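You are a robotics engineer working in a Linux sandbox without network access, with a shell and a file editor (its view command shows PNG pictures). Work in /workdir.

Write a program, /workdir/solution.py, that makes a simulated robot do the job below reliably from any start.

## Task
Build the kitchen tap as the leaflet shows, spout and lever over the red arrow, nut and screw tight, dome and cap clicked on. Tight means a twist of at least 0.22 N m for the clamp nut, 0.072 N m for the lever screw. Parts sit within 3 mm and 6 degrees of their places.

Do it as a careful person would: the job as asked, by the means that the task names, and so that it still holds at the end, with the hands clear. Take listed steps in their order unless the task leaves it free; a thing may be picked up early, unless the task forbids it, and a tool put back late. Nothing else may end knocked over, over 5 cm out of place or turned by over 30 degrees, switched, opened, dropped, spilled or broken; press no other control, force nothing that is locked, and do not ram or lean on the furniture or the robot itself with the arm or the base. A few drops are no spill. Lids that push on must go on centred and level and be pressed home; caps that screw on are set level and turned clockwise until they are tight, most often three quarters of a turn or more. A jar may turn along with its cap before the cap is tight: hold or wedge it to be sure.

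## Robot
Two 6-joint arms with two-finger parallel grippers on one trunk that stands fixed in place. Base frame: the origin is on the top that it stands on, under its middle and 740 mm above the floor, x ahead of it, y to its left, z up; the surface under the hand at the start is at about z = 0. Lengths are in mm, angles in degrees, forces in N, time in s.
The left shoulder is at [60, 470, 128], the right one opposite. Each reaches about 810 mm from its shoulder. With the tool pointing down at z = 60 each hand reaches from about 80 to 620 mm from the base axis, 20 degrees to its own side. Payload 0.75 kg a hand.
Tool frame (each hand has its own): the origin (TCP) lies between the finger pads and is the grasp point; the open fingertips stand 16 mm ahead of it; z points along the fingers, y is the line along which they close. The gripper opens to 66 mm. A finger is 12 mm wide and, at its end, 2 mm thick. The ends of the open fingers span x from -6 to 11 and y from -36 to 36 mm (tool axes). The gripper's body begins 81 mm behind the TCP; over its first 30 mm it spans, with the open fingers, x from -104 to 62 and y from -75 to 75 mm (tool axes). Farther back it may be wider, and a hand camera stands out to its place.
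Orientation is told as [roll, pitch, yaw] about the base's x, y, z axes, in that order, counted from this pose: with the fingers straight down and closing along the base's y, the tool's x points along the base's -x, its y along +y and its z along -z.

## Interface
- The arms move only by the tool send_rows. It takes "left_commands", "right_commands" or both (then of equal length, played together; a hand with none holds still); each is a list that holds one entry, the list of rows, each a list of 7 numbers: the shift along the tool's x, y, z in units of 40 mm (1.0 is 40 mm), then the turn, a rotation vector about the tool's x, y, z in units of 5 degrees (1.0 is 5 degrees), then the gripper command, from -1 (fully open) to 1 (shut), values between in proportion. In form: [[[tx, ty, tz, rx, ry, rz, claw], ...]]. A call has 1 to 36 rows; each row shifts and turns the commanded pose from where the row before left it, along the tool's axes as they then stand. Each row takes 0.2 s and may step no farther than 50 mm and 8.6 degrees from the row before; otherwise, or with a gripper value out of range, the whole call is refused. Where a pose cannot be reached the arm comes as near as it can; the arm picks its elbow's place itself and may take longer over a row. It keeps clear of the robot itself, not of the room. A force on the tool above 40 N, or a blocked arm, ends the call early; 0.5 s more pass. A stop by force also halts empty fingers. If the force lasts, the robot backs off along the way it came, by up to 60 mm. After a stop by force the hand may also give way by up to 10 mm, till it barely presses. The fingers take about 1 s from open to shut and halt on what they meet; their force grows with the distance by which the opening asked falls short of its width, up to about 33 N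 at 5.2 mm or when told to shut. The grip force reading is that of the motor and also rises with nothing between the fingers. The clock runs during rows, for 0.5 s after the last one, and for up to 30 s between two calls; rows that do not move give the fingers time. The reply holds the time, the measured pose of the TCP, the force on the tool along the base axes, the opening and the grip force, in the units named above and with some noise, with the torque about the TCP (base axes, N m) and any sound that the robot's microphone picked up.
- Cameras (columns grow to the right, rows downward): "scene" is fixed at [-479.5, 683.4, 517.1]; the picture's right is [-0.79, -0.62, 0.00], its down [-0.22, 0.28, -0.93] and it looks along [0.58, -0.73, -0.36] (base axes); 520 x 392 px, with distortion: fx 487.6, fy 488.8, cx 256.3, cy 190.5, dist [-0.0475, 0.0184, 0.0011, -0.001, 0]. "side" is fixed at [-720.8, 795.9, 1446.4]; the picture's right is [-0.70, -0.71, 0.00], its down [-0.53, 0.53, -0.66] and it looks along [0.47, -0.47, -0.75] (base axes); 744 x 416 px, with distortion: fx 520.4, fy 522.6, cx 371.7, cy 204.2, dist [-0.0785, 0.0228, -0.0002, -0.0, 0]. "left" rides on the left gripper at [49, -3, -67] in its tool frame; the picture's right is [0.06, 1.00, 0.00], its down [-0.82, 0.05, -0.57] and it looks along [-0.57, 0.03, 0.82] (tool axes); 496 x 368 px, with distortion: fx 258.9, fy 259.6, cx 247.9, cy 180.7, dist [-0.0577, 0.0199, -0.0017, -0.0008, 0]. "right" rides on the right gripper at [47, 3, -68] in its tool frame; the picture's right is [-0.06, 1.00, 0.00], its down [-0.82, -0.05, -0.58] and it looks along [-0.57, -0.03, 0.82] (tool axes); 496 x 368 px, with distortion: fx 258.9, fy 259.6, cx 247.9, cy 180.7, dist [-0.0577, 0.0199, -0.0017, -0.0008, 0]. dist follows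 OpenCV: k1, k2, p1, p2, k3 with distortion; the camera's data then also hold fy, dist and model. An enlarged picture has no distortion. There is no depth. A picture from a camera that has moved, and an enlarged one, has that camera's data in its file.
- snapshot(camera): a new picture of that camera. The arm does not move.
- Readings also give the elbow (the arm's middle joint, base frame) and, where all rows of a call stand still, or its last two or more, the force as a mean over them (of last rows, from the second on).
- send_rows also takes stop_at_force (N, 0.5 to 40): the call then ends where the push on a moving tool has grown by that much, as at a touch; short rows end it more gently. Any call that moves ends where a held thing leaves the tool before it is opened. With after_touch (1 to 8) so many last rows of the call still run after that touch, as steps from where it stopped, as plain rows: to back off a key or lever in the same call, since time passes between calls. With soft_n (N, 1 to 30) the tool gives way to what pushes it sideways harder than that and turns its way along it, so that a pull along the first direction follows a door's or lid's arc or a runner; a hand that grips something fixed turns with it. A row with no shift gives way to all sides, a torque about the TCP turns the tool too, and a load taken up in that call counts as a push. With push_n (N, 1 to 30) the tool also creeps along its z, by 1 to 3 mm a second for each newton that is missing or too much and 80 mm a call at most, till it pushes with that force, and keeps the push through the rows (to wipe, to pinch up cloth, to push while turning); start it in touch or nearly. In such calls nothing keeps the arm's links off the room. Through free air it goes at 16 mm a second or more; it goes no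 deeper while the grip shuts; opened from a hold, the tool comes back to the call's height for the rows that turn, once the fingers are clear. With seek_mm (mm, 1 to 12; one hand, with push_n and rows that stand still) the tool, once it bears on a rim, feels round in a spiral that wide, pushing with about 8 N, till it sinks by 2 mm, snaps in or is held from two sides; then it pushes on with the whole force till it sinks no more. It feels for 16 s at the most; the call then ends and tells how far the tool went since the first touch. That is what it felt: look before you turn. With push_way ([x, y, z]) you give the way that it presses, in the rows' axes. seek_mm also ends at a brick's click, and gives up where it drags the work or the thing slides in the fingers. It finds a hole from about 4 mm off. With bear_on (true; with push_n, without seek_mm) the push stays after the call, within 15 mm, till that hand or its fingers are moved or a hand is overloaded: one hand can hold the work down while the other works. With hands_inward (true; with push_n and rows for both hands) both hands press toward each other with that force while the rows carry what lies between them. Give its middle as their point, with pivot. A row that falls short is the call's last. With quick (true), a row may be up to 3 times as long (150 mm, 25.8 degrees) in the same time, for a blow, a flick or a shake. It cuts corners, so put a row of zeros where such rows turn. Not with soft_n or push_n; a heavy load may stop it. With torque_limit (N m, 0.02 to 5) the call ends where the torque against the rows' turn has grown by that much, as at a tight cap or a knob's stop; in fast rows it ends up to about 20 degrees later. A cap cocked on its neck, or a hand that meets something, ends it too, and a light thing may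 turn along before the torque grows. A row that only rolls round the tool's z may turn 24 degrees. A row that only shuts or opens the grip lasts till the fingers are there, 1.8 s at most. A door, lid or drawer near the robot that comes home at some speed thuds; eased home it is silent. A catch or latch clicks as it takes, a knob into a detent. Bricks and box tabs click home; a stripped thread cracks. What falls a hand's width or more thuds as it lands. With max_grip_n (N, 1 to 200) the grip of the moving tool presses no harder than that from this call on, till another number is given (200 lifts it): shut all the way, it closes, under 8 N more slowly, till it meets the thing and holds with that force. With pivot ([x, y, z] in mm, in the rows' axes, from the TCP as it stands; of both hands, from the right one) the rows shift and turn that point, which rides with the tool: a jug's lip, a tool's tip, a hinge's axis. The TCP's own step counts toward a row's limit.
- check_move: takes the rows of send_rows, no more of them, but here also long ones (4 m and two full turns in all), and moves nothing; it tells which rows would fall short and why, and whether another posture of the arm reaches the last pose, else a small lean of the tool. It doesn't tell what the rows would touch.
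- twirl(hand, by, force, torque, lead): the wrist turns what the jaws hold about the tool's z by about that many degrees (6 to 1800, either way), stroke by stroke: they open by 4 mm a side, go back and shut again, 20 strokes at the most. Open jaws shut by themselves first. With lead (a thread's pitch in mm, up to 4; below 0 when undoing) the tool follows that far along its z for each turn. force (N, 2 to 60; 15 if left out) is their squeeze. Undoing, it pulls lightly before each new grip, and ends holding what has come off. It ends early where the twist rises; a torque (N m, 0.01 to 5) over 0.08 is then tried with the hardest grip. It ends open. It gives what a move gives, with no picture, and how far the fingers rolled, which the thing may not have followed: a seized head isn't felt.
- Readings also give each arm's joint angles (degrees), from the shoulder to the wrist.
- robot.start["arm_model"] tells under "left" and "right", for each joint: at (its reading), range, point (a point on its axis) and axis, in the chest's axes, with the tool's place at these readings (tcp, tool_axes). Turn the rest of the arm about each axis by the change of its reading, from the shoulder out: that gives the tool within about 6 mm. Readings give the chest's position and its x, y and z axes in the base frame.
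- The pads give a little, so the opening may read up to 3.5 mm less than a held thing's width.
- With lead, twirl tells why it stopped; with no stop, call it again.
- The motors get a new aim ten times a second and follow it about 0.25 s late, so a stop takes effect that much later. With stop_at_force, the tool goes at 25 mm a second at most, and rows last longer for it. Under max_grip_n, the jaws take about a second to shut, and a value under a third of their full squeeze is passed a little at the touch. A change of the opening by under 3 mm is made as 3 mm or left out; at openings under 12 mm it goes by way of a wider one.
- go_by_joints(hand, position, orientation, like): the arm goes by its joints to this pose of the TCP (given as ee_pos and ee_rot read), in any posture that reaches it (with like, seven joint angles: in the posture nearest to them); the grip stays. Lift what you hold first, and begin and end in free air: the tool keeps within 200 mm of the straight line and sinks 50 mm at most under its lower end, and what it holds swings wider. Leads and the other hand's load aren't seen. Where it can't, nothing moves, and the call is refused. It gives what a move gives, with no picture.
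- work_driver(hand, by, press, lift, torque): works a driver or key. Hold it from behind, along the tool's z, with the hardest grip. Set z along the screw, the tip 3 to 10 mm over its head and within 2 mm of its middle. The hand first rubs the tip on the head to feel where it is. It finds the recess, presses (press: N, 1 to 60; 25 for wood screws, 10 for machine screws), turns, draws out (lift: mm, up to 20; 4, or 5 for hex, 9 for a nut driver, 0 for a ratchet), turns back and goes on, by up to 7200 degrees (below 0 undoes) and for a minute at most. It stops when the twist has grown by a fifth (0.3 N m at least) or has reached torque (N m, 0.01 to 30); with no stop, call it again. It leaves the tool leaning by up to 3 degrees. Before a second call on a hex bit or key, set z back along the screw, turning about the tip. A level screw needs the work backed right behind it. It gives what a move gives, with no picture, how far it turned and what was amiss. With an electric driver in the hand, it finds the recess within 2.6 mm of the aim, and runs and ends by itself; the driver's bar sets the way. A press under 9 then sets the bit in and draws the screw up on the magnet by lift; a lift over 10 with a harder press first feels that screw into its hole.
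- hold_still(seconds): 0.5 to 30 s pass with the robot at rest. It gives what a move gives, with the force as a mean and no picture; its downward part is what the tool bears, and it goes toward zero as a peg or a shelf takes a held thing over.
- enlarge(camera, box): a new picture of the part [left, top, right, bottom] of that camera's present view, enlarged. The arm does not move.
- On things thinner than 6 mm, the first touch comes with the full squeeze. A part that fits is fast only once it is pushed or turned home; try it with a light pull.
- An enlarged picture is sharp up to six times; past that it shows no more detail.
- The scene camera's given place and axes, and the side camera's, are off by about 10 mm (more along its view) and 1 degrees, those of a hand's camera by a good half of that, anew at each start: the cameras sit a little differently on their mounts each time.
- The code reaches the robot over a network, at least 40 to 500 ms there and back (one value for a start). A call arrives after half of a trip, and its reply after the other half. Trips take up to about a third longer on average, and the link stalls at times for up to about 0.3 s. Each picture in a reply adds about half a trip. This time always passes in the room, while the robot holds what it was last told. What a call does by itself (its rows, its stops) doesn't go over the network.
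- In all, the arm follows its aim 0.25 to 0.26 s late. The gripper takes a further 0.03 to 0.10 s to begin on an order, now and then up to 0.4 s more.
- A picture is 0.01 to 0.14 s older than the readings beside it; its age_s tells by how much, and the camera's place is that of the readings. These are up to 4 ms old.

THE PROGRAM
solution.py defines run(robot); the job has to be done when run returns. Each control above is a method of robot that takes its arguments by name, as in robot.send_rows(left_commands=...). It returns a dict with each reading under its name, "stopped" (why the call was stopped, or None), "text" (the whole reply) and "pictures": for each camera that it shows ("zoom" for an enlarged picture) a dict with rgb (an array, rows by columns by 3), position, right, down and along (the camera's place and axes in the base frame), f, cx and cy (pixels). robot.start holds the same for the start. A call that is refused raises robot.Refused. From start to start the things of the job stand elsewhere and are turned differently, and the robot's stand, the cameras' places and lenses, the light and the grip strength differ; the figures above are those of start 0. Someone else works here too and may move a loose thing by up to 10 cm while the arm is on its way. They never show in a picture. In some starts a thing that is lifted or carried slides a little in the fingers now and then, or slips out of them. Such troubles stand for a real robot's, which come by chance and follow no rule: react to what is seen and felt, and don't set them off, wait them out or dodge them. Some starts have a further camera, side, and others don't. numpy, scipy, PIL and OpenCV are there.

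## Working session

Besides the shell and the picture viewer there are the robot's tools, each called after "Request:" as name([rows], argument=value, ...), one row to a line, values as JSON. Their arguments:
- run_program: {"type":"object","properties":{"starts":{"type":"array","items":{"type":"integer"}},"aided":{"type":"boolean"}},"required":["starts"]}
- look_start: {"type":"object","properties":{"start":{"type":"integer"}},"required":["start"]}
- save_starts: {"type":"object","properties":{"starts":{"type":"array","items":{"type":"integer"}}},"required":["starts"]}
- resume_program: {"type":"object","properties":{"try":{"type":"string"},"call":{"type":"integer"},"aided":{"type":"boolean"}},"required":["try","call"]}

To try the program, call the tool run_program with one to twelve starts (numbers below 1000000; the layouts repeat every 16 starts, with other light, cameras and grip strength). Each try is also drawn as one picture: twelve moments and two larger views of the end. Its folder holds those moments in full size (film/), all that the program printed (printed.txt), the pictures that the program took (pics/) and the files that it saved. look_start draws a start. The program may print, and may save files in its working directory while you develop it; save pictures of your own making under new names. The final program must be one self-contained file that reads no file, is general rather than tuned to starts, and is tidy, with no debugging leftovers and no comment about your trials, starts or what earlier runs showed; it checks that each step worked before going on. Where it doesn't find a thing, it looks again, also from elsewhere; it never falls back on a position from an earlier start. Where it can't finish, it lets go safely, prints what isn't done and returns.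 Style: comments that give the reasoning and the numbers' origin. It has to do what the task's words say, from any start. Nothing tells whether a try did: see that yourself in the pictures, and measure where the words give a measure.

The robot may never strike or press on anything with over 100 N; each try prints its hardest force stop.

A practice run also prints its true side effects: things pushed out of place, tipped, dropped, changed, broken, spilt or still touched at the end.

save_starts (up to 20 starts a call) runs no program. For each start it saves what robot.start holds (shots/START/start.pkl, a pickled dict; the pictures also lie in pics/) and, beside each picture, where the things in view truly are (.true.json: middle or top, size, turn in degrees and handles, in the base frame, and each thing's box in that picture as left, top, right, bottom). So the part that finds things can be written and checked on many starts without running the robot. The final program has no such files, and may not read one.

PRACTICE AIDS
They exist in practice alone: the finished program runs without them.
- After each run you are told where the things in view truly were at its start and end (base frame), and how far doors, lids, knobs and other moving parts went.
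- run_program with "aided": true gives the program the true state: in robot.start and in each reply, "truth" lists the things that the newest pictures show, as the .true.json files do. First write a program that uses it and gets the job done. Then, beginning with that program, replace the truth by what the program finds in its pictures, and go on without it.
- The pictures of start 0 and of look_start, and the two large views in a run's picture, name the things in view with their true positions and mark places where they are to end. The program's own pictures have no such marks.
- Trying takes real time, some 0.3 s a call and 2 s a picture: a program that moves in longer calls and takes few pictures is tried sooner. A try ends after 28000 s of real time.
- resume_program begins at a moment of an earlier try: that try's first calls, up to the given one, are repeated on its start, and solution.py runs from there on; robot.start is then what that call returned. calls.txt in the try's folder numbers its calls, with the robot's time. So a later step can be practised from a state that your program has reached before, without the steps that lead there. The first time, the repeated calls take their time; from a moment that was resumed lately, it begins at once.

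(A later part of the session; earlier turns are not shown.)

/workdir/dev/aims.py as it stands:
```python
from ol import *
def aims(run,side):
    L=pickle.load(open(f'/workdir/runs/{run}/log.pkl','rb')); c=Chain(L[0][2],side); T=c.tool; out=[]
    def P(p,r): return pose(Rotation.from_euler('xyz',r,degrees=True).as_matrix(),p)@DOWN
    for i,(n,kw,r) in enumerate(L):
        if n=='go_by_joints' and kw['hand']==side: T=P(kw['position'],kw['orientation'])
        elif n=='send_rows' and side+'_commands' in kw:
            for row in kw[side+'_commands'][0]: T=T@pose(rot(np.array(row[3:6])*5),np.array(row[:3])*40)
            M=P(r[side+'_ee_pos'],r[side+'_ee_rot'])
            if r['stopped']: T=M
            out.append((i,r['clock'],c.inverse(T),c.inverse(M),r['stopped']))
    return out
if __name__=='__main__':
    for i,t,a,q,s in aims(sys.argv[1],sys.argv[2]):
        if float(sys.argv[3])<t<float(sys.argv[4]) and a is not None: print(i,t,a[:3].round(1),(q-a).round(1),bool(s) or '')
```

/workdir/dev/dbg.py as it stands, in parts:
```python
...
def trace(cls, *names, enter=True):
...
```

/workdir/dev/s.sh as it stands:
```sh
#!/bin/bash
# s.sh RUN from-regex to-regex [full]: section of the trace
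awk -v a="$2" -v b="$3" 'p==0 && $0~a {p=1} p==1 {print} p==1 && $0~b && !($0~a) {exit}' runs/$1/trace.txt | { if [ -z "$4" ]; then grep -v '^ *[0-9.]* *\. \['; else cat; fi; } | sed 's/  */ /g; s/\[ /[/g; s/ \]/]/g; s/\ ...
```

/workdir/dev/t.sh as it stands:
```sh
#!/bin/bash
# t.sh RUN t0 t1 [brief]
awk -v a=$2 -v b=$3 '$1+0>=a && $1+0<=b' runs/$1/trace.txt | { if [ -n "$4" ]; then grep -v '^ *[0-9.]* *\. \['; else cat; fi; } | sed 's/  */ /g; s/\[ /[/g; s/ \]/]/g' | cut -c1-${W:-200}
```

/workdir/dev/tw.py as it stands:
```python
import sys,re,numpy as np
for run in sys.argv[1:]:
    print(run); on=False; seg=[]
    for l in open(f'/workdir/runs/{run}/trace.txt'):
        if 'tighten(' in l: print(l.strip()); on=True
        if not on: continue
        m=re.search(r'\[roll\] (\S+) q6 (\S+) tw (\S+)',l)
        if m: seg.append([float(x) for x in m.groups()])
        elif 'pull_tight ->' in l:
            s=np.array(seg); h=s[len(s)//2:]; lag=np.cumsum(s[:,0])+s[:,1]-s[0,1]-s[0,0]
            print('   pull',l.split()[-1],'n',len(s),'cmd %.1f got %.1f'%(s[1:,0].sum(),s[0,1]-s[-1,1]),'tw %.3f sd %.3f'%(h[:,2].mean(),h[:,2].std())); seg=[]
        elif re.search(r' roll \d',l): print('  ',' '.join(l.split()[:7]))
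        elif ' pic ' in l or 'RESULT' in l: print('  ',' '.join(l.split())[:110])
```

```bash
cd /workdir; cat > dev/o.sh <<'E'
#!/bin/bash
# o.sh RUNPREFIX: overview of results and troubles
for d in runs/$1*; do echo "## $d"; grep -E 'RESULT|!!|FINAL|crack|thud|Error|tamp\(|align\(|cpu|NOT' $d/trace.txt | awk '{k=$0; sub(/^ *[0-9.]+ +/,"",k); if ($2=="!!") {if ($1==t) next; t=$1} print}' | sed 's/  */ /g; s/\[ /[/g; s/ \]/]/g; s/\.0\([],)]\)/\1/g; s/RESULT //' | cut -c1-${W:-130}; done
E
chmod +x dev/o.sh; dev/o.sh 022
```

```text
## runs/022_start16
 216.8 base ring [0.1 -0.3 -1.3] h0.0 l0.2 ([230, 60, 55], -60, 0, [50, 60]) 
 273.8 spout [0. -0.3 -1.2] h0.8 l1.3 ([231, 144, 101], 89, 2, [54, 147]) 
 324.4 slip ring [0.2 -0.5 -1.1] h-0.1 l3.3 ([230, 60, 109], 106, 2, [106, 113]) 
 429.8 cartridge [-0.9 -1.3 -0.5] h0.7 l0.5 ([230, 58, 124], 91, 0, [91, 157]) 
 567.8 clamp nut [0.7 -0.1 -0.6] h2.3 l0.1 ([230, 60, 122], -133, 0, [115, 129]) 
 673.0 dome [0.1 0. -0.9] h0.0 l0.1 ([230, 60, 124], -60, 0, [112, 136]) snap
 721.9 lever [-0.8 0.9 0.1] h0.8 l4.3 ([229, 93, 151], 91, 4, [138, 164]) 
 869.0 screw [-0.2 0.3 -3.] h-0.0 l0.3 ([230, 60, 162], 0, 0, [153, 171]) 
1049.1 !! put_on the cap does not find its way on
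1196.8 !! put_on the cap does not find its way on
1330.5 cap [0.2 -0.1 2.] h0.0 l0.5 ([230, 61, 170], -107, 1, [165, 176]) 
1330.5 tamp(cap) #1054
1354.3 cap [0.4 -0.1 1.8] h-0.0 l0.2 ([230, 61, 170], -106, 1, [165, 176]) 
1354.3 tamp(cap) #1074
1377.8 cap [0.3 -0.1 1.7] h-0.0 l0.4 ([230, 61, 170], -106, 1, [165, 176]) 
1377.8 tamp(cap) #1093
1404.3 cap [0.4 0.1 1.8] h0.0 l0.1 ([230, 61, 170], -107, 1, [165, 176]) 
1404.3 tamp(cap) #1115
1426.4 cpu 56
## runs/022_start19
 251.2 base ring [0.3 -0.3 -0.6] h-0.0 l0.2 ([281, 10, 55], -60, 0, [50, 60]) 
 315.6 spout [-0. -0.5 -1.3] h1.8 l1.3 ([280, 94, 101], 90, 2, [54, 147]) 
 364.3 slip ring [0.7 0.3 -0.7] h0.0 l1.9 ([280, 10, 109], 121, 2, [106, 113]) 
 480.2 cartridge [0.1 -0.9 -0.5] h1.2 l0.4 ([280, 9, 124], 90, 0, [91, 157]) 
 548.0 !! put_on the left arm was stopped on its way: stopped in row 6 (left hand): the held thing left the tool; the commanded po
 711.6 clamp nut [0.2 -0.4 -0.2] h1.6 l0.3 ([280, 10, 122], 17, 0, [115, 129]) 
 816.9 dome [0.4 -0.1 -0.9] h0.0 l0.2 ([280, 10, 124], -179, 0, [112, 136]) snap
 928.3 lever [-0.6 0. -0.4] h-0.1 l3.8 ([280, 44, 151], 90, 4, [138, 164]) 
1044.5 screw [0.1 0.5 3.8] h0.0 l0.8 ([280, 10, 161], -168, 0, [152, 170]) 
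1045.8 screw [0.1 0.5 3.8] h0.0 l0.3 ([280, 10, 161], -168, 0, [152, 170]) 
1047.0 screw [0.1 0.4 3.7] h-0.0 l0.5 ([280, 10, 161], -168, 0, [152, 170]) 
1048.3 screw [0.1 0.6 3.9] h-0.0 l0.2 ([280, 10, 161], -168, 0, [152, 170]) 
1049.6 screw [0.1 0.6 3.9] h-0.0 l0.2 ([280, 10, 161], -168, 0, [152, 170]) 
1106.5 screw [0.1 -0. -2.9] h0.0 l1.0 ([280, 10, 160], 9, 0, [151, 169]) 
1158.1 cap [0.7 -0.2 0.5] h-0.1 l3.4 ([280, 11, 169], 171, 4, [163, 175]) 
1158.1 tamp(cap) #846
1186.3 cap none ([280, 11, 169], 164, 2, [163, 175])
1240.0 cap [0.3 -0.5 0.6] h0.0 l2.0 ([280, 11, 169], -63, 3, [163, 175]) 
1240.0 tamp(cap) #915
1268.6 cap none ([280, 11, 169], -65, 2, [163, 175])
1322.0 cap [1.2 -0.2 1.2] h-0.0 l1.9 ([280, 11, 169], 109, 2, [163, 175]) 
1322.0 tamp(cap) #980
1351.5 cap none ([280, 11, 169], 111, 2, [163, 175])
 try: r = _measure(self, part); log('RESULT', part.name, ps(r), tr(part), self.fitter.heard); return r
1351.5 cpu 59
## runs/022_start23
 34.4 cpu 1
## runs/022_start28
 225.3 base ring [0.1 0.1 -0.5] h-0.0 l0.3 ([280, 10, 55], -180, 0, [50, 60]) 
 281.4 spout [0.4 -0.1 -1.3] h1.9 l1.0 ([281, 94, 101], 89, 2, [54, 147]) 
 335.5 slip ring [0.7 0.1 -0.5] h0.0 l1.8 ([280, 11, 109], 134, 2, [106, 113]) 
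 353.6 !! take the cartridge is not in the fingers
 437.4 cartridge [-0.7 1. -0.6] h0.7 l0.3 ([280, 8, 124], 91, 0, [91, 157]) 
 699.6 clamp nut [-0. 0.7 -0.3] h1.8 l0.5 ([280, 10, 122], 137, 0, [115, 129]) 
 712.2 !! take the dome is not where it was
 831.1 dome [0.2 0.1 -0.8] h0.0 l0.2 ([280, 10, 124], -75, 0, [112, 136]) snap
 931.7 lever [-0.1 -0.3 -0.3] h-0.8 l4.0 ([280, 43, 151], 90, 4, [138, 164]) 
1301.6 screw [0.1 -0. -1.8] h0.0 l1.5 ([280, 10, 157], -81, 0, [148, 166]) 
1403.3 cap [0.4 0.1 -0.6] h-0.0 l0.3 ([280, 10, 167], -46, 0, [162, 173]) snap
1403.3 FINAL [([281, 94, 101], 90, 2, [54, 147]), ([280, 44, 153], 90, 0, [144, 162]), ([280, 10, 157], -81, 0, [148, 166]), ([280
1407.9 cpu 54
```

```bash
cd /workdir && W=130 dev/s.sh 022_start16 'tighten.screw' RESULT full | grep -E 'roll|grip|pull|>>|pic' | tail -22;  W=130 dev/s.sh 022_start19 'tighten.screw' RESULT full | grep -E 'roll|grip|pull|>>|pic' | tail -20; python3 dev/tw.py 022_start28 | cut -c1-80; grep -B1 'RESULT screw' runs/022_*/trace.txt | grep fit | cut -c1-140
```

```text
 845.8  [roll] 1.5 q6 128.4 tw 0.09 tip [0.4 0.3 161.1] F [1 -3 -2] w 7.8
 846.7  [roll] 1.5 q6 126.4 tw 0.08 tip [0.6 0.3 161.1] F [0 -2 -2] w 7.8
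 847.6  [roll] 1.5 q6 125.2 tw 0.09 tip [0.6 0.3 161.1] F [2 -3 0] w 7.8
 848.6  [roll] 1.5 q6 123.5 tw 0.1 tip [0.6 0.3 161.1] F [-0 -1 -2] w 7.8
 849.6  [roll] 1.5 q6 122.2 tw 0.09 tip [0.6 0.2 161.1] F [2 -3 -1] w 7.8
 850.5  [roll] 1.5 q6 120.8 tw 0.12 tip [0.7 -0 161.2] F [1 -3 -1] w 7.8
 851.5  [roll] 1.5 q6 119.1 tw 0.1 tip [0.7 -0.1 161.2] F [2 -3 -1] w 7.8
 852.4  [roll] 1.5 q6 117.9 tw 0.09 tip [0.7 -0.1 161.2] F [2 -3 -0] w 7.8
 853.3  [roll] 1.5 q6 116.3 tw 0.11 tip [0.7 -0.1 161.2] F [2 -4 -2] w 7.8
 854.3  [roll] 1.5 q6 114.7 tw 0.13 tip [0.7 -0.1 161.2] F [2 -3 -0] w 7.8
 855.2  [roll] 1.5 q6 113.1 tw 0.11 tip [0.7 -0.2 161.2] F [3 -3 -0] w 7.8
 856.1  [roll] 1.5 q6 111.9 tw 0.11 tip [0.8 -0.2 161.2] F [2 -3 -1] w 7.8
 857.1  [roll] 1.5 q6 110.4 tw 0.11 tip [0.8 -0.2 161.2] F [1 -3 -0] w 7.8
 858.0  [roll] 1.5 q6 108.9 tw 0.11 tip [0.8 -0.2 161.2] F [2 -4 -0] w 7.8
 859.0  [roll] 1.5 q6 107.4 tw 0.11 tip [0.8 -0.2 161.2] F [1 -3 0] w 7.8
 860.0  [roll] 1.5 q6 106.0 tw 0.13 tip [0.8 -0.3 161.2] F [1 -4 -0] w 7.8
 860.9  [roll] 1.5 q6 104.5 tw 0.16 tip [0.8 -0.3 161.2] F [2 -3 -0] w 7.8
 861.8  [roll] 1.5 q6 103.0 tw 0.14 tip [0.8 -0.3 161.2] F [1 -4 -0] w 7.8
 862.8  [roll] 1.5 q6 101.5 tw 0.13 tip [0.8 -0.3 161.2] F [2 -3 -0] w 7.8
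 863.7  [roll] 1.5 q6 99.9 tw 0.16 tip [0.8 -0.4 161.2] F [1 -4 -0] w 7.8
 863.7 pull_tight -> 0.10
 865.4 grip [24.6] 200 w 24.9 F [0 -1 0] tip [232.1 58.9 161.3]
1023.2 pic 106 ([280, 10, 162], -42, 0, [153, 171])
1025.1 grip [0] 25 w 8.0 F [2 -5 9] tip [279.9 9.9 160.9]
1029.6 >> send_rows stopped in row 9 (left hand): the torque grew by the amount asked; 
1029.6 roll 308.2 q6 52.9 tw -0.032 tip [0.6 -0.7 161.2] F [1 -5 2] w 8.0
1029.6 pull_tight(0.07) #738
1030.9 grip [0] 200 w 8.0 F [2 -5 1] tip [281 9 161.2]
1031.8  [roll] 1.5 q6 52.5 tw 0.047 tip [0.6 -0.7 161.2] F [1 -4 -1] w 8.0
1032.6  [roll] 1.5 q6 51.1 tw 0.028 tip [0.6 -0.7 161.2] F [1 -3 -1] w 8.0
1033.5  [roll] 1.5 q6 49.7 tw 0.068 tip [0.7 -0.7 161.2] F [0 -2 2] w 8.0
1034.3  [roll] 1.5 q6 48.0 tw 0.116 tip [0.7 -0.7 161.2] F [1 -2 0] w 8.0
1035.1  [roll] 1.5 q6 46.8 tw 0.142 tip [0.7 -0.8 161.2] F [2 -6 4] w 8.0
1036.0  [roll] 1.5 q6 45.3 tw 0.085 tip [0.7 -0.8 161.2] F [1 -2 2] w 8.0
1036.8  [roll] 1.5 q6 43.8 tw 0.178 tip [0.5 -0.8 161.2] F [0 -3 2] w 8.0
1037.7  [roll] 1.5 q6 42.4 tw 0.127 tip [0.6 -0.8 161.2] F [0 -2 2] w 8.0
1038.5  [roll] 1.5 q6 41.0 tw 0.188 tip [0.6 -0.8 161.2] F [0 -2 2] w 8.0
1038.5 pull_tight -> 0.10
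1040.0 grip [24.6] 200 w 25.1 F [1 -2 2] tip [281 8.9 161.2]
022_start28
548.5  tighten(clamp nut) #356
   568.7 pic 66 ([280.0, 10.0, 126.0], 135.0, 0, [119.0, 133.0])
   576.4 roll 293.6 q6 -139.0 tw 0.071
   581.8 pic 67 ([280.0, 10.0, 125.0], -157.0, 0, [118.0, 132.0])
   589.7 roll 293.6 q6 -139.2 tw 0.05
   595.1 pic 68 ([280.0, 10.0, 124.0], -85.0, 0, [117.0, 131.0])
   603.5 roll 293.6 q6 -139.0 tw 0.052
   628.5 pic 69 ([280.0, 10.0, 123.0], -20.0, 0, [116.0, 130.0])
   635.6 roll 293.8 q6 -76.5 tw -0.198
   pull 0.36 n 17 cmd 24.0 got 22.5 tw 0.347 sd 0.134
   677.5 pic 70 ([280.0, 10.0, 122.0], 138.0, 0, [115.0, 129.0])
   pull 0.38 n 11 cmd 15.0 got 13.4 tw 0.380 sd 0.206
   699.6 RESULT clamp nut [-0. 0.7 -0.3] h1.8 l0.5 ([280.0, 10.0, 122.0], 137.0,
   831.1 RESULT dome [ 0.2 0.1 -0.8] h0.0 l0.2 ([280.0, 10.0, 124.0], -75.0, 0, 
   931.7 RESULT lever [-0.1 -0.3 -0.3] h-0.8 l4.0 ([280.0, 43.0, 151.0], 90.0, 4
   1050.2 pic 103 ([280.0, 10.0, 163.0], -78.0, 1, [154.0, 172.0])
1055.8  tighten(screw) #692
   1076.5 pic 104 ([280.0, 10.0, 162.0], -77.0, 0, [153.0, 171.0])
   1084.0 roll 308.8 q6 -139.5 tw 0.001
   1099.6 pic 105 ([280.0, 10.0, 161.0], -25.0, 0, [152.0, 170.0])
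   1107.2 roll 309.0 q6 -139.5 tw -0.0
   1113.2 pic 106 ([280.0, 10.0, 160.0], 27.0, 0, [151.0, 169.0])
   1121.1 roll 309.0 q6 -122.5 tw -0.071
   pull 0.03 n 32 cmd 46.5 got 46.5 tw 0.057 sd 0.020
   1161.7 pic 107 ([280.0, 10.0, 160.0], 51.0, 0, [151.0, 169.0])
   pull 0 n 7 cmd 9.0 got 8.8 tw 0.034 sd 0.026
   1176.2 pic 108 ([280.0, 10.0, 160.0], 41.0, 0, [151.0, 169.0])
   1182.1 roll 309.0 q6 95.9 tw -0.071
   pull 0 n 7 cmd 9.0 got 8.7 tw 0.046 sd 0.005
   1195.1 pic 109 ([280.0, 10.0, 159.0], -42.0, 0, [150.0, 168.0])
   1203.9 roll 309.0 q6 -126.2 tw -0.022
   pull 0 n 7 cmd 9.0 got 9.0 tw 0.028 sd 0.022
   1234.2 pic 110 ([280.0, 10.0, 159.0], 14.0, 0, [150.0, 168.0])
   1242.3 roll 308.6 q6 -138.8 tw 0.021
   1263.9 pic 111 ([280.0, 10.0, 158.0], 66.0, 0, [149.0, 167.0])
   1271.3 roll 308.4 q6 -138.8 tw 0.02
   1277.4 pic 112 ([280.0, 10.0, 157.0], 119.0, 0, [148.0, 166.0])
   1283.9 roll 308.4 q6 -40.7 tw -0.061
   pull 0.10 n 10 cmd 13.5 got 13.7 tw 0.145 sd 0.015
   1301.6 RESULT screw [ 0.1 -0. -1.8] h0.0 l1.5 ([280.0, 10.0, 157.0], -81.0, 0
   1394.0 pic 122 ([280.0, 10.0, 167.0], -46.0, 0, [162.0, 173.0])
   1403.3 RESULT cap [ 0.4 0.1 -0.6] h-0.0 l0.3 ([280.0, 10.0, 167.0], -46.0, 0,
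runs/022_start16/trace.txt- 869.0  fit v95 screw Fit([231.   59.1 159. ] h90.0 l0.3 s0.54 n25)
runs/022_start19/trace.txt-1044.5  fit v107 screw Fit([279.9   9.8 165.8] h89.1 l0.8 s0.61 n28)
runs/022_start19/trace.txt-1045.8  fit v108 screw Fit([279.9   9.9 165.8] h90.7 l0.3 s0.70 n32)
runs/022_start19/trace.txt-1047.0  fit v109 screw Fit([280.    9.8 165.7] h90.7 l0.5 s0.65 n30)
runs/022_start19/trace.txt-1048.3  fit v110 screw Fit([279.8   9.8 165.9] h90.6 l0.2 s0.70 n32)
runs/022_start19/trace.txt-1049.6  fit v111 screw Fit([279.8   9.8 165.9] h90.2 l0.2 s0.67 n31)
runs/022_start19/trace.txt-1106.5  fit v114 screw Fit([280.4   9.8 159.1] h89.9 l1.0 s0.76 n35)
runs/022_start28/trace.txt-1301.6  fit v113 screw Fit([279.5   8.3 160.2] h89.8 l1.5 s0.63 n29)
```

```bash
cd /workdir && W=110 dev/t.sh 022_start28 628 660 | cut -c1-100; python3 dev/pv.py 4 0.75 022_start16 95 022_start19 107 114 022_start28 113 123 022_start19 121 122 022_start23 0r 1r 4r 5r; grep -E 'fit v1[12]. cap' runs/022_start19/trace.txt | cut -c1-100 | tail -9
```

```text
 628.5 . [0. 0. -1.3] [0. -0. 0.] got [0.1 -0.5 -1.2] at [279.7 8.9 121.8] F [0. -1. 3.] M [0.2 0.04
 628.5 sink 122.0 n 4 miss [-0.2 0.4 0.2] [0.1 0.1 0.1] F [0. -1. 3.]
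 628.5 pic 69 ([280.0, 10.0, 123.0], -20.0, 0, [116.0, 130.0])
 631.3 grip [0.] 10 w 48.4 F [-1. 3. 1.] tip [279.5 9.7 118.8]
 635.6 >> send_rows stopped in row 17 (left hand): the torque grew by the amount asked; the commande
 635.6 roll 293.8 q6 -76.5 tw -0.198 tip [4.7 4.4 117.9] F [0. 8. -4.] w 47.3
 635.6 pull_tight(0.22) #403
 637.0 grip [0.] 200 w 46.2 F [-0. 6. 0.] tip [284.2 12.9 117.8]
 638.0 . [roll] 1.5 q6 -75.6 tw 0.08 tip [4.8 4.7 117.8] F [1. 5. 1.] w 46.2
 639.0 . [roll] 1.5 q6 -76.5 tw 0.329 tip [5.1 4.9 117.8] F [1. 4. -1.] w 46.2
 640.1 . [roll] 1.5 q6 -78.6 tw 0.194 tip [5.9 5.2 118.] F [4. 1. 2.] w 45.5
 641.1 . [roll] 1.5 q6 -80.3 tw 0.158 tip [6.6 4.9 117.9] F [5. -1. 8.] w 45.1
 642.6 . [roll] 1.5 q6 -81.6 tw 0.156 tip [7.2 5.4 117.9] F [4. 2. 2.] w 44.7
 643.7 . [roll] 1.5 q6 -82.7 tw 0.224 tip [7.7 5.5 117.9] F [7. -1. 9.] w 44.4
 644.7 . [roll] 1.5 q6 -84.2 tw 0.247 tip [8.1 5.3 118.] F [5. 2. 2.] w 44.2
 645.8 . [roll] 1.5 q6 -85.7 tw 0.286 tip [9. 5.5 118.1] F [5. 2. 2.] w 44.0
 646.8 . [roll] 1.5 q6 -87.2 tw 0.277 tip [9.7 5.6 118.] F [4. 2. -2.] w 43.8
 647.8 . [roll] 1.5 q6 -88.4 tw 0.365 tip [10.1 5.7 118.] F [5. 1. -2.] w 43.6
 648.8 . [roll] 1.5 q6 -89.5 tw 0.446 tip [10.3 5.9 117.8] F [4. 3. -1.] w 43.6
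 649.8 . [roll] 1.5 q6 -91.2 tw 0.018 tip [11.2 6. 117.8] F [7. 2. 0.] w 43.3
 651.0 . [roll] 1.5 q6 -92.7 tw 0.437 tip [11.8 5.7 117.9] F [6. -1. 2.] w 42.9
 652.0 . [roll] 1.5 q6 -94.4 tw 0.349 tip [12.5 6.1 118.] F [5. 0. 8.] w 42.0
 653.1 . [roll] 1.5 q6 -96.4 tw 0.304 tip [14.3 5.7 118.7] F [4. 4. -1.] w 40.3
 654.0 . [roll] 1.5 q6 -96.8 tw 0.447 tip [14.4 5.7 118.7] F [5. 1. -6.] w 39.8
 655.1 . [roll] 1.5 q6 -98.1 tw 0.484 tip [15. 5.6 118.6] F [9. -2. -5.] w 39.4
 655.1 pull_tight -> 0.36
 656.7 grip [63.] 200 w 63.4 F [-1. 4. -2.] tip [282.2 10.1 118.6]
1129.0   fit v118 cap Fit([278.1   9.4 198.8] h179.8 l2.7 s0.88 n30)
1134.7   fit v119 cap Fit([280.3  10.5 176.7] h179.7 l0.4 s0.91 n31)
1158.1  fit v121 cap Fit([280.6  10.4 162.5] h92.2 l3.4 s0.91 n52)
1180.6  fit v122 cap Fit([280.4   9.7 162. ] h89.9 l0.0 s0.00 n0)
1182.2  fit v123 cap Fit([280.4   9.7 162. ] h89.9 l0.0 s0.00 n0)
1186.3  fit v124 cap Fit([280.4   9.7 162. ] h89.9 l0.0 s0.00 n0)
1191.6   fit v127 cap Fit([280.9  10.4 163.6] h162.9 l1.7 s0.83 n44)
1202.7   fit v128 cap Fit([278.2  15.4 212.5] h164.1 l3.0 s0.91 n32)
1209.1   fit v129 cap Fit([278.2  16.  216.3] h-60.3 l4.3 s1.00 n35)
```

View /workdir/v/a.png

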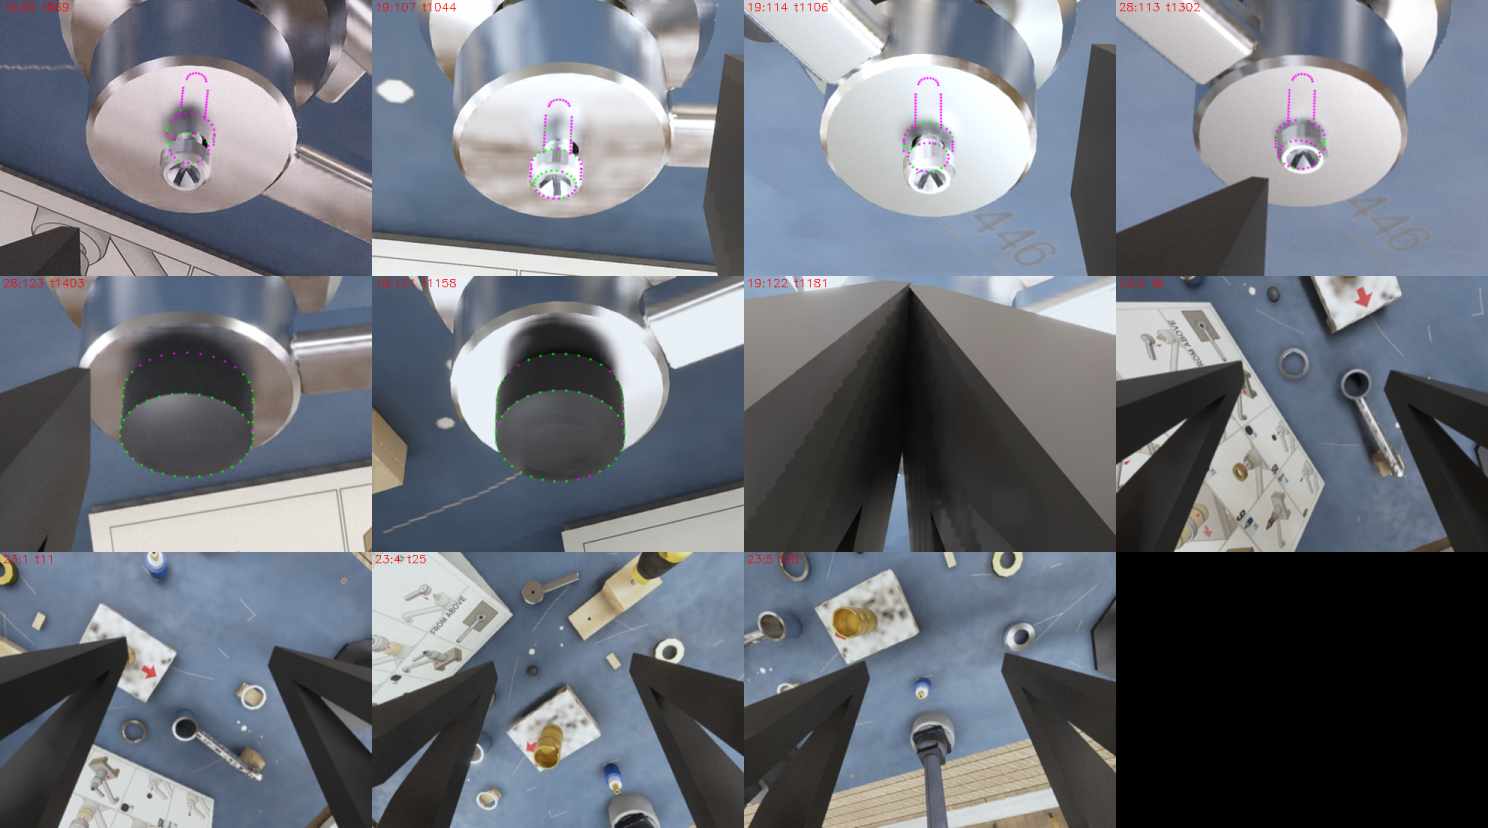

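```bash
cd /workdir && python3 dev/aims.py 022_start28 left 1062 1100 | cut -c1-80 | awk 'NR%2==0'; python3 dev/aims.py 022_start28 right 1300 1330 | cut -c1-80 | awk 'NR%2==0'; W=120 dev/s.sh 022_start28 'put_on.cap' RESULT full | tail -22
```

```text
693 1066.2 [64.4 32.  47.8] [-0.1  0.2  0.8 -0.  -0.2 -0.1] 
695 1068.3 [64.5 32.4 47.2] [-0.1  0.   1.2 -0.1 -0.6 -0.1] 
697 1070.2 [64.5 32.4 48.3] [-0.1  0.1  0.7 -0.1 -0.4 -0. ] 
699 1072.2 [64.5 32.4 49.5] [-0.1  0.5  0.1 -0.1  0.2  0.1] 
701 1074.3 [64.5 32.4 50.1] [-0.1  0.4 -0.2 -0.1  0.4  0.1] 
703 1076.5 [64.5 32.4 50.6] [-0.1  0.4  0.6 -0.1 -0.2  0.2] 
706 1084.0 [64.5 32.4 50.6] [ 0.   0.6  0.3 -0.1 -0.   0.5] 
708 1089.7 [64.5 32.4 50.6] [ 0.3  0.5  0.5 -0.  -0.6 -0.9] 
710 1092.7 [64.3 29.5 48.2] [ 0.2  3.  -0.3  0.   0.4 -0.3] 
712 1095.5 [64.2 32.4 47.9] [ 0.2  0.5  0.5 -0.   0.  -0. ] 
714 1097.5 [64.2 32.4 49.1] [ 0.2  0.7 -0.2 -0.1  0.4 -0. ] 
716 1099.6 [64.2 32.4 49.9] [ 0.1  0.6  0.9 -0.1 -0.4  0.1] 
858 1318.2 [ 51.    7.9 123.4] [ 0.  -0.   0.   0.   0.1  0.1] 
860 1320.4 [ 50.9   8.9 123.8] [0.1 0.  0.3 0.1 0.1 0.3] 
862 1322.6 [ 50.9   9.7 124. ] [ 0.2 -0.1  0.3  0.1 -0.   0. ] 
864 1324.7 [ 50.9  10.6 124.3] [ 0.1  0.1  0.2  0.   0.  -0.2] 
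866 1328.2 [ 51.1   4.5 122.2] [-0.1  1.7  0.8  0.1 -0.2 -0.2] 
1383.0  [-0.8 -0.5 0] [-0.2 -0.1 0.1] got [-0.1 0 0] at [280.9 9.1 173.9] F [-2 6 -2] M [-0.04 -0.02 -0.04] w 20.5
1383.0 settle False 5 [-1.4 -0.9 1.2] [-0.3 -0.1 0.2]
1383.0 fit v121 cap Fit([280.1 9.1 173.9] h-45.4 l0.4 s0.95 n35)
1383.0 hold change [-0 0.1 -0 -0.6 -0.5 -0] w 20.5 true ([281, 11, 180], -46, 0, [174, 185])
1384.4  [-0.2 -0.4 -1.5] [-0.1 -0.1 0.1] got [-1.3 -0.9 -1.2] at [278.8 8.3 172.7] F [2 -2 2] M [0.17 0.07 0] w 20.5
1385.4  [0.2 0 -1.5] [-0.1 -0.1 0.1] got [0.3 -0.3 -1.6] at [279.1 8 171.1] F [2 -3 4] M [0.17 0.09 -0.01] w 20.5
1386.6  [0.1 0 -1.5] [-0.1 -0.1 0.1] got [0.2 -0.3 -2.5] at [279.3 7.7 168.6] F [1 -3 3] M [0.17 0.08 -0.03] w 20.5
1387.7  [0 0.2 -1.5] [-0.1 -0.1 0] got [-0.2 0.3 -2.7] at [279.1 7.9 165.9] F [2 -5 3] M [0.12 0.09 -0.01] w 20.5
1388.6  [0.1 0 -1.5] [-0.2 -0.1 -0] got [-0.3 0.6 -2] at [278.8 8.5 163.9] F [-1 3 -0] M [-0.02 0.01 -0.02] w 20.5
1389.6  [0.2 -0 -1.5] [-0.2 -0.1 -0.1] got [-0 -0.1 -0.3] at [278.8 8.4 163.6] F [2 -4 3] M [0.18 0.09 0.01] w 20.5
1390.6  [0.2 0 -1.5] [-0.2 -0.1 -0.1] got [0.3 -0.4 -0.9] at [279.1 8 162.7] F [3 -5 8] M [0.23 0.15 0] w 20.5
1390.6 sink 161.0 n 7 miss [0.4 0.2 -1.7] [-0.8 -0.4 -0.2] F [3 -5 8]
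1390.6 sink 167.0 n 0 miss [0.4 0.2 4.3] [-0.8 -0.4 -0.2] F [3 -5 8]
1391.6  [0.1 0 -2] [-0.2 -0.1 -0.1] got [0.1 -0.1 -0.1] at [279.2 7.9 162.6] F [2 -2 9] M [0.19 0.14 0.03] w 20.5
1391.6 sink 160.0 n 1 miss [0.3 0.3 -2.6] [-0.7 -0.3 -0.2] F [2 -2 9]
1391.6 press([3.9 -0 21.2],31) #907
1394.0 >> send_rows heard: snap
1394.0 pic 122 ([280, 10, 167], -46, 0, [162, 173])
1394.0 let_go(left,45) #910
1398.0 grip [38] w 38.5 F [1 -3 2] tip [281.8 5.6 167.2]
1403.3 fit v123 cap Fit([279.4 8.6 161.4] h89.8 l0.3 s0.84 n48)
1403.3 RESULT cap [0.4 0.1 -0.6] h-0.0 l0.3 ([280, 10, 167], -46, 0, [162, 173]) snap
```

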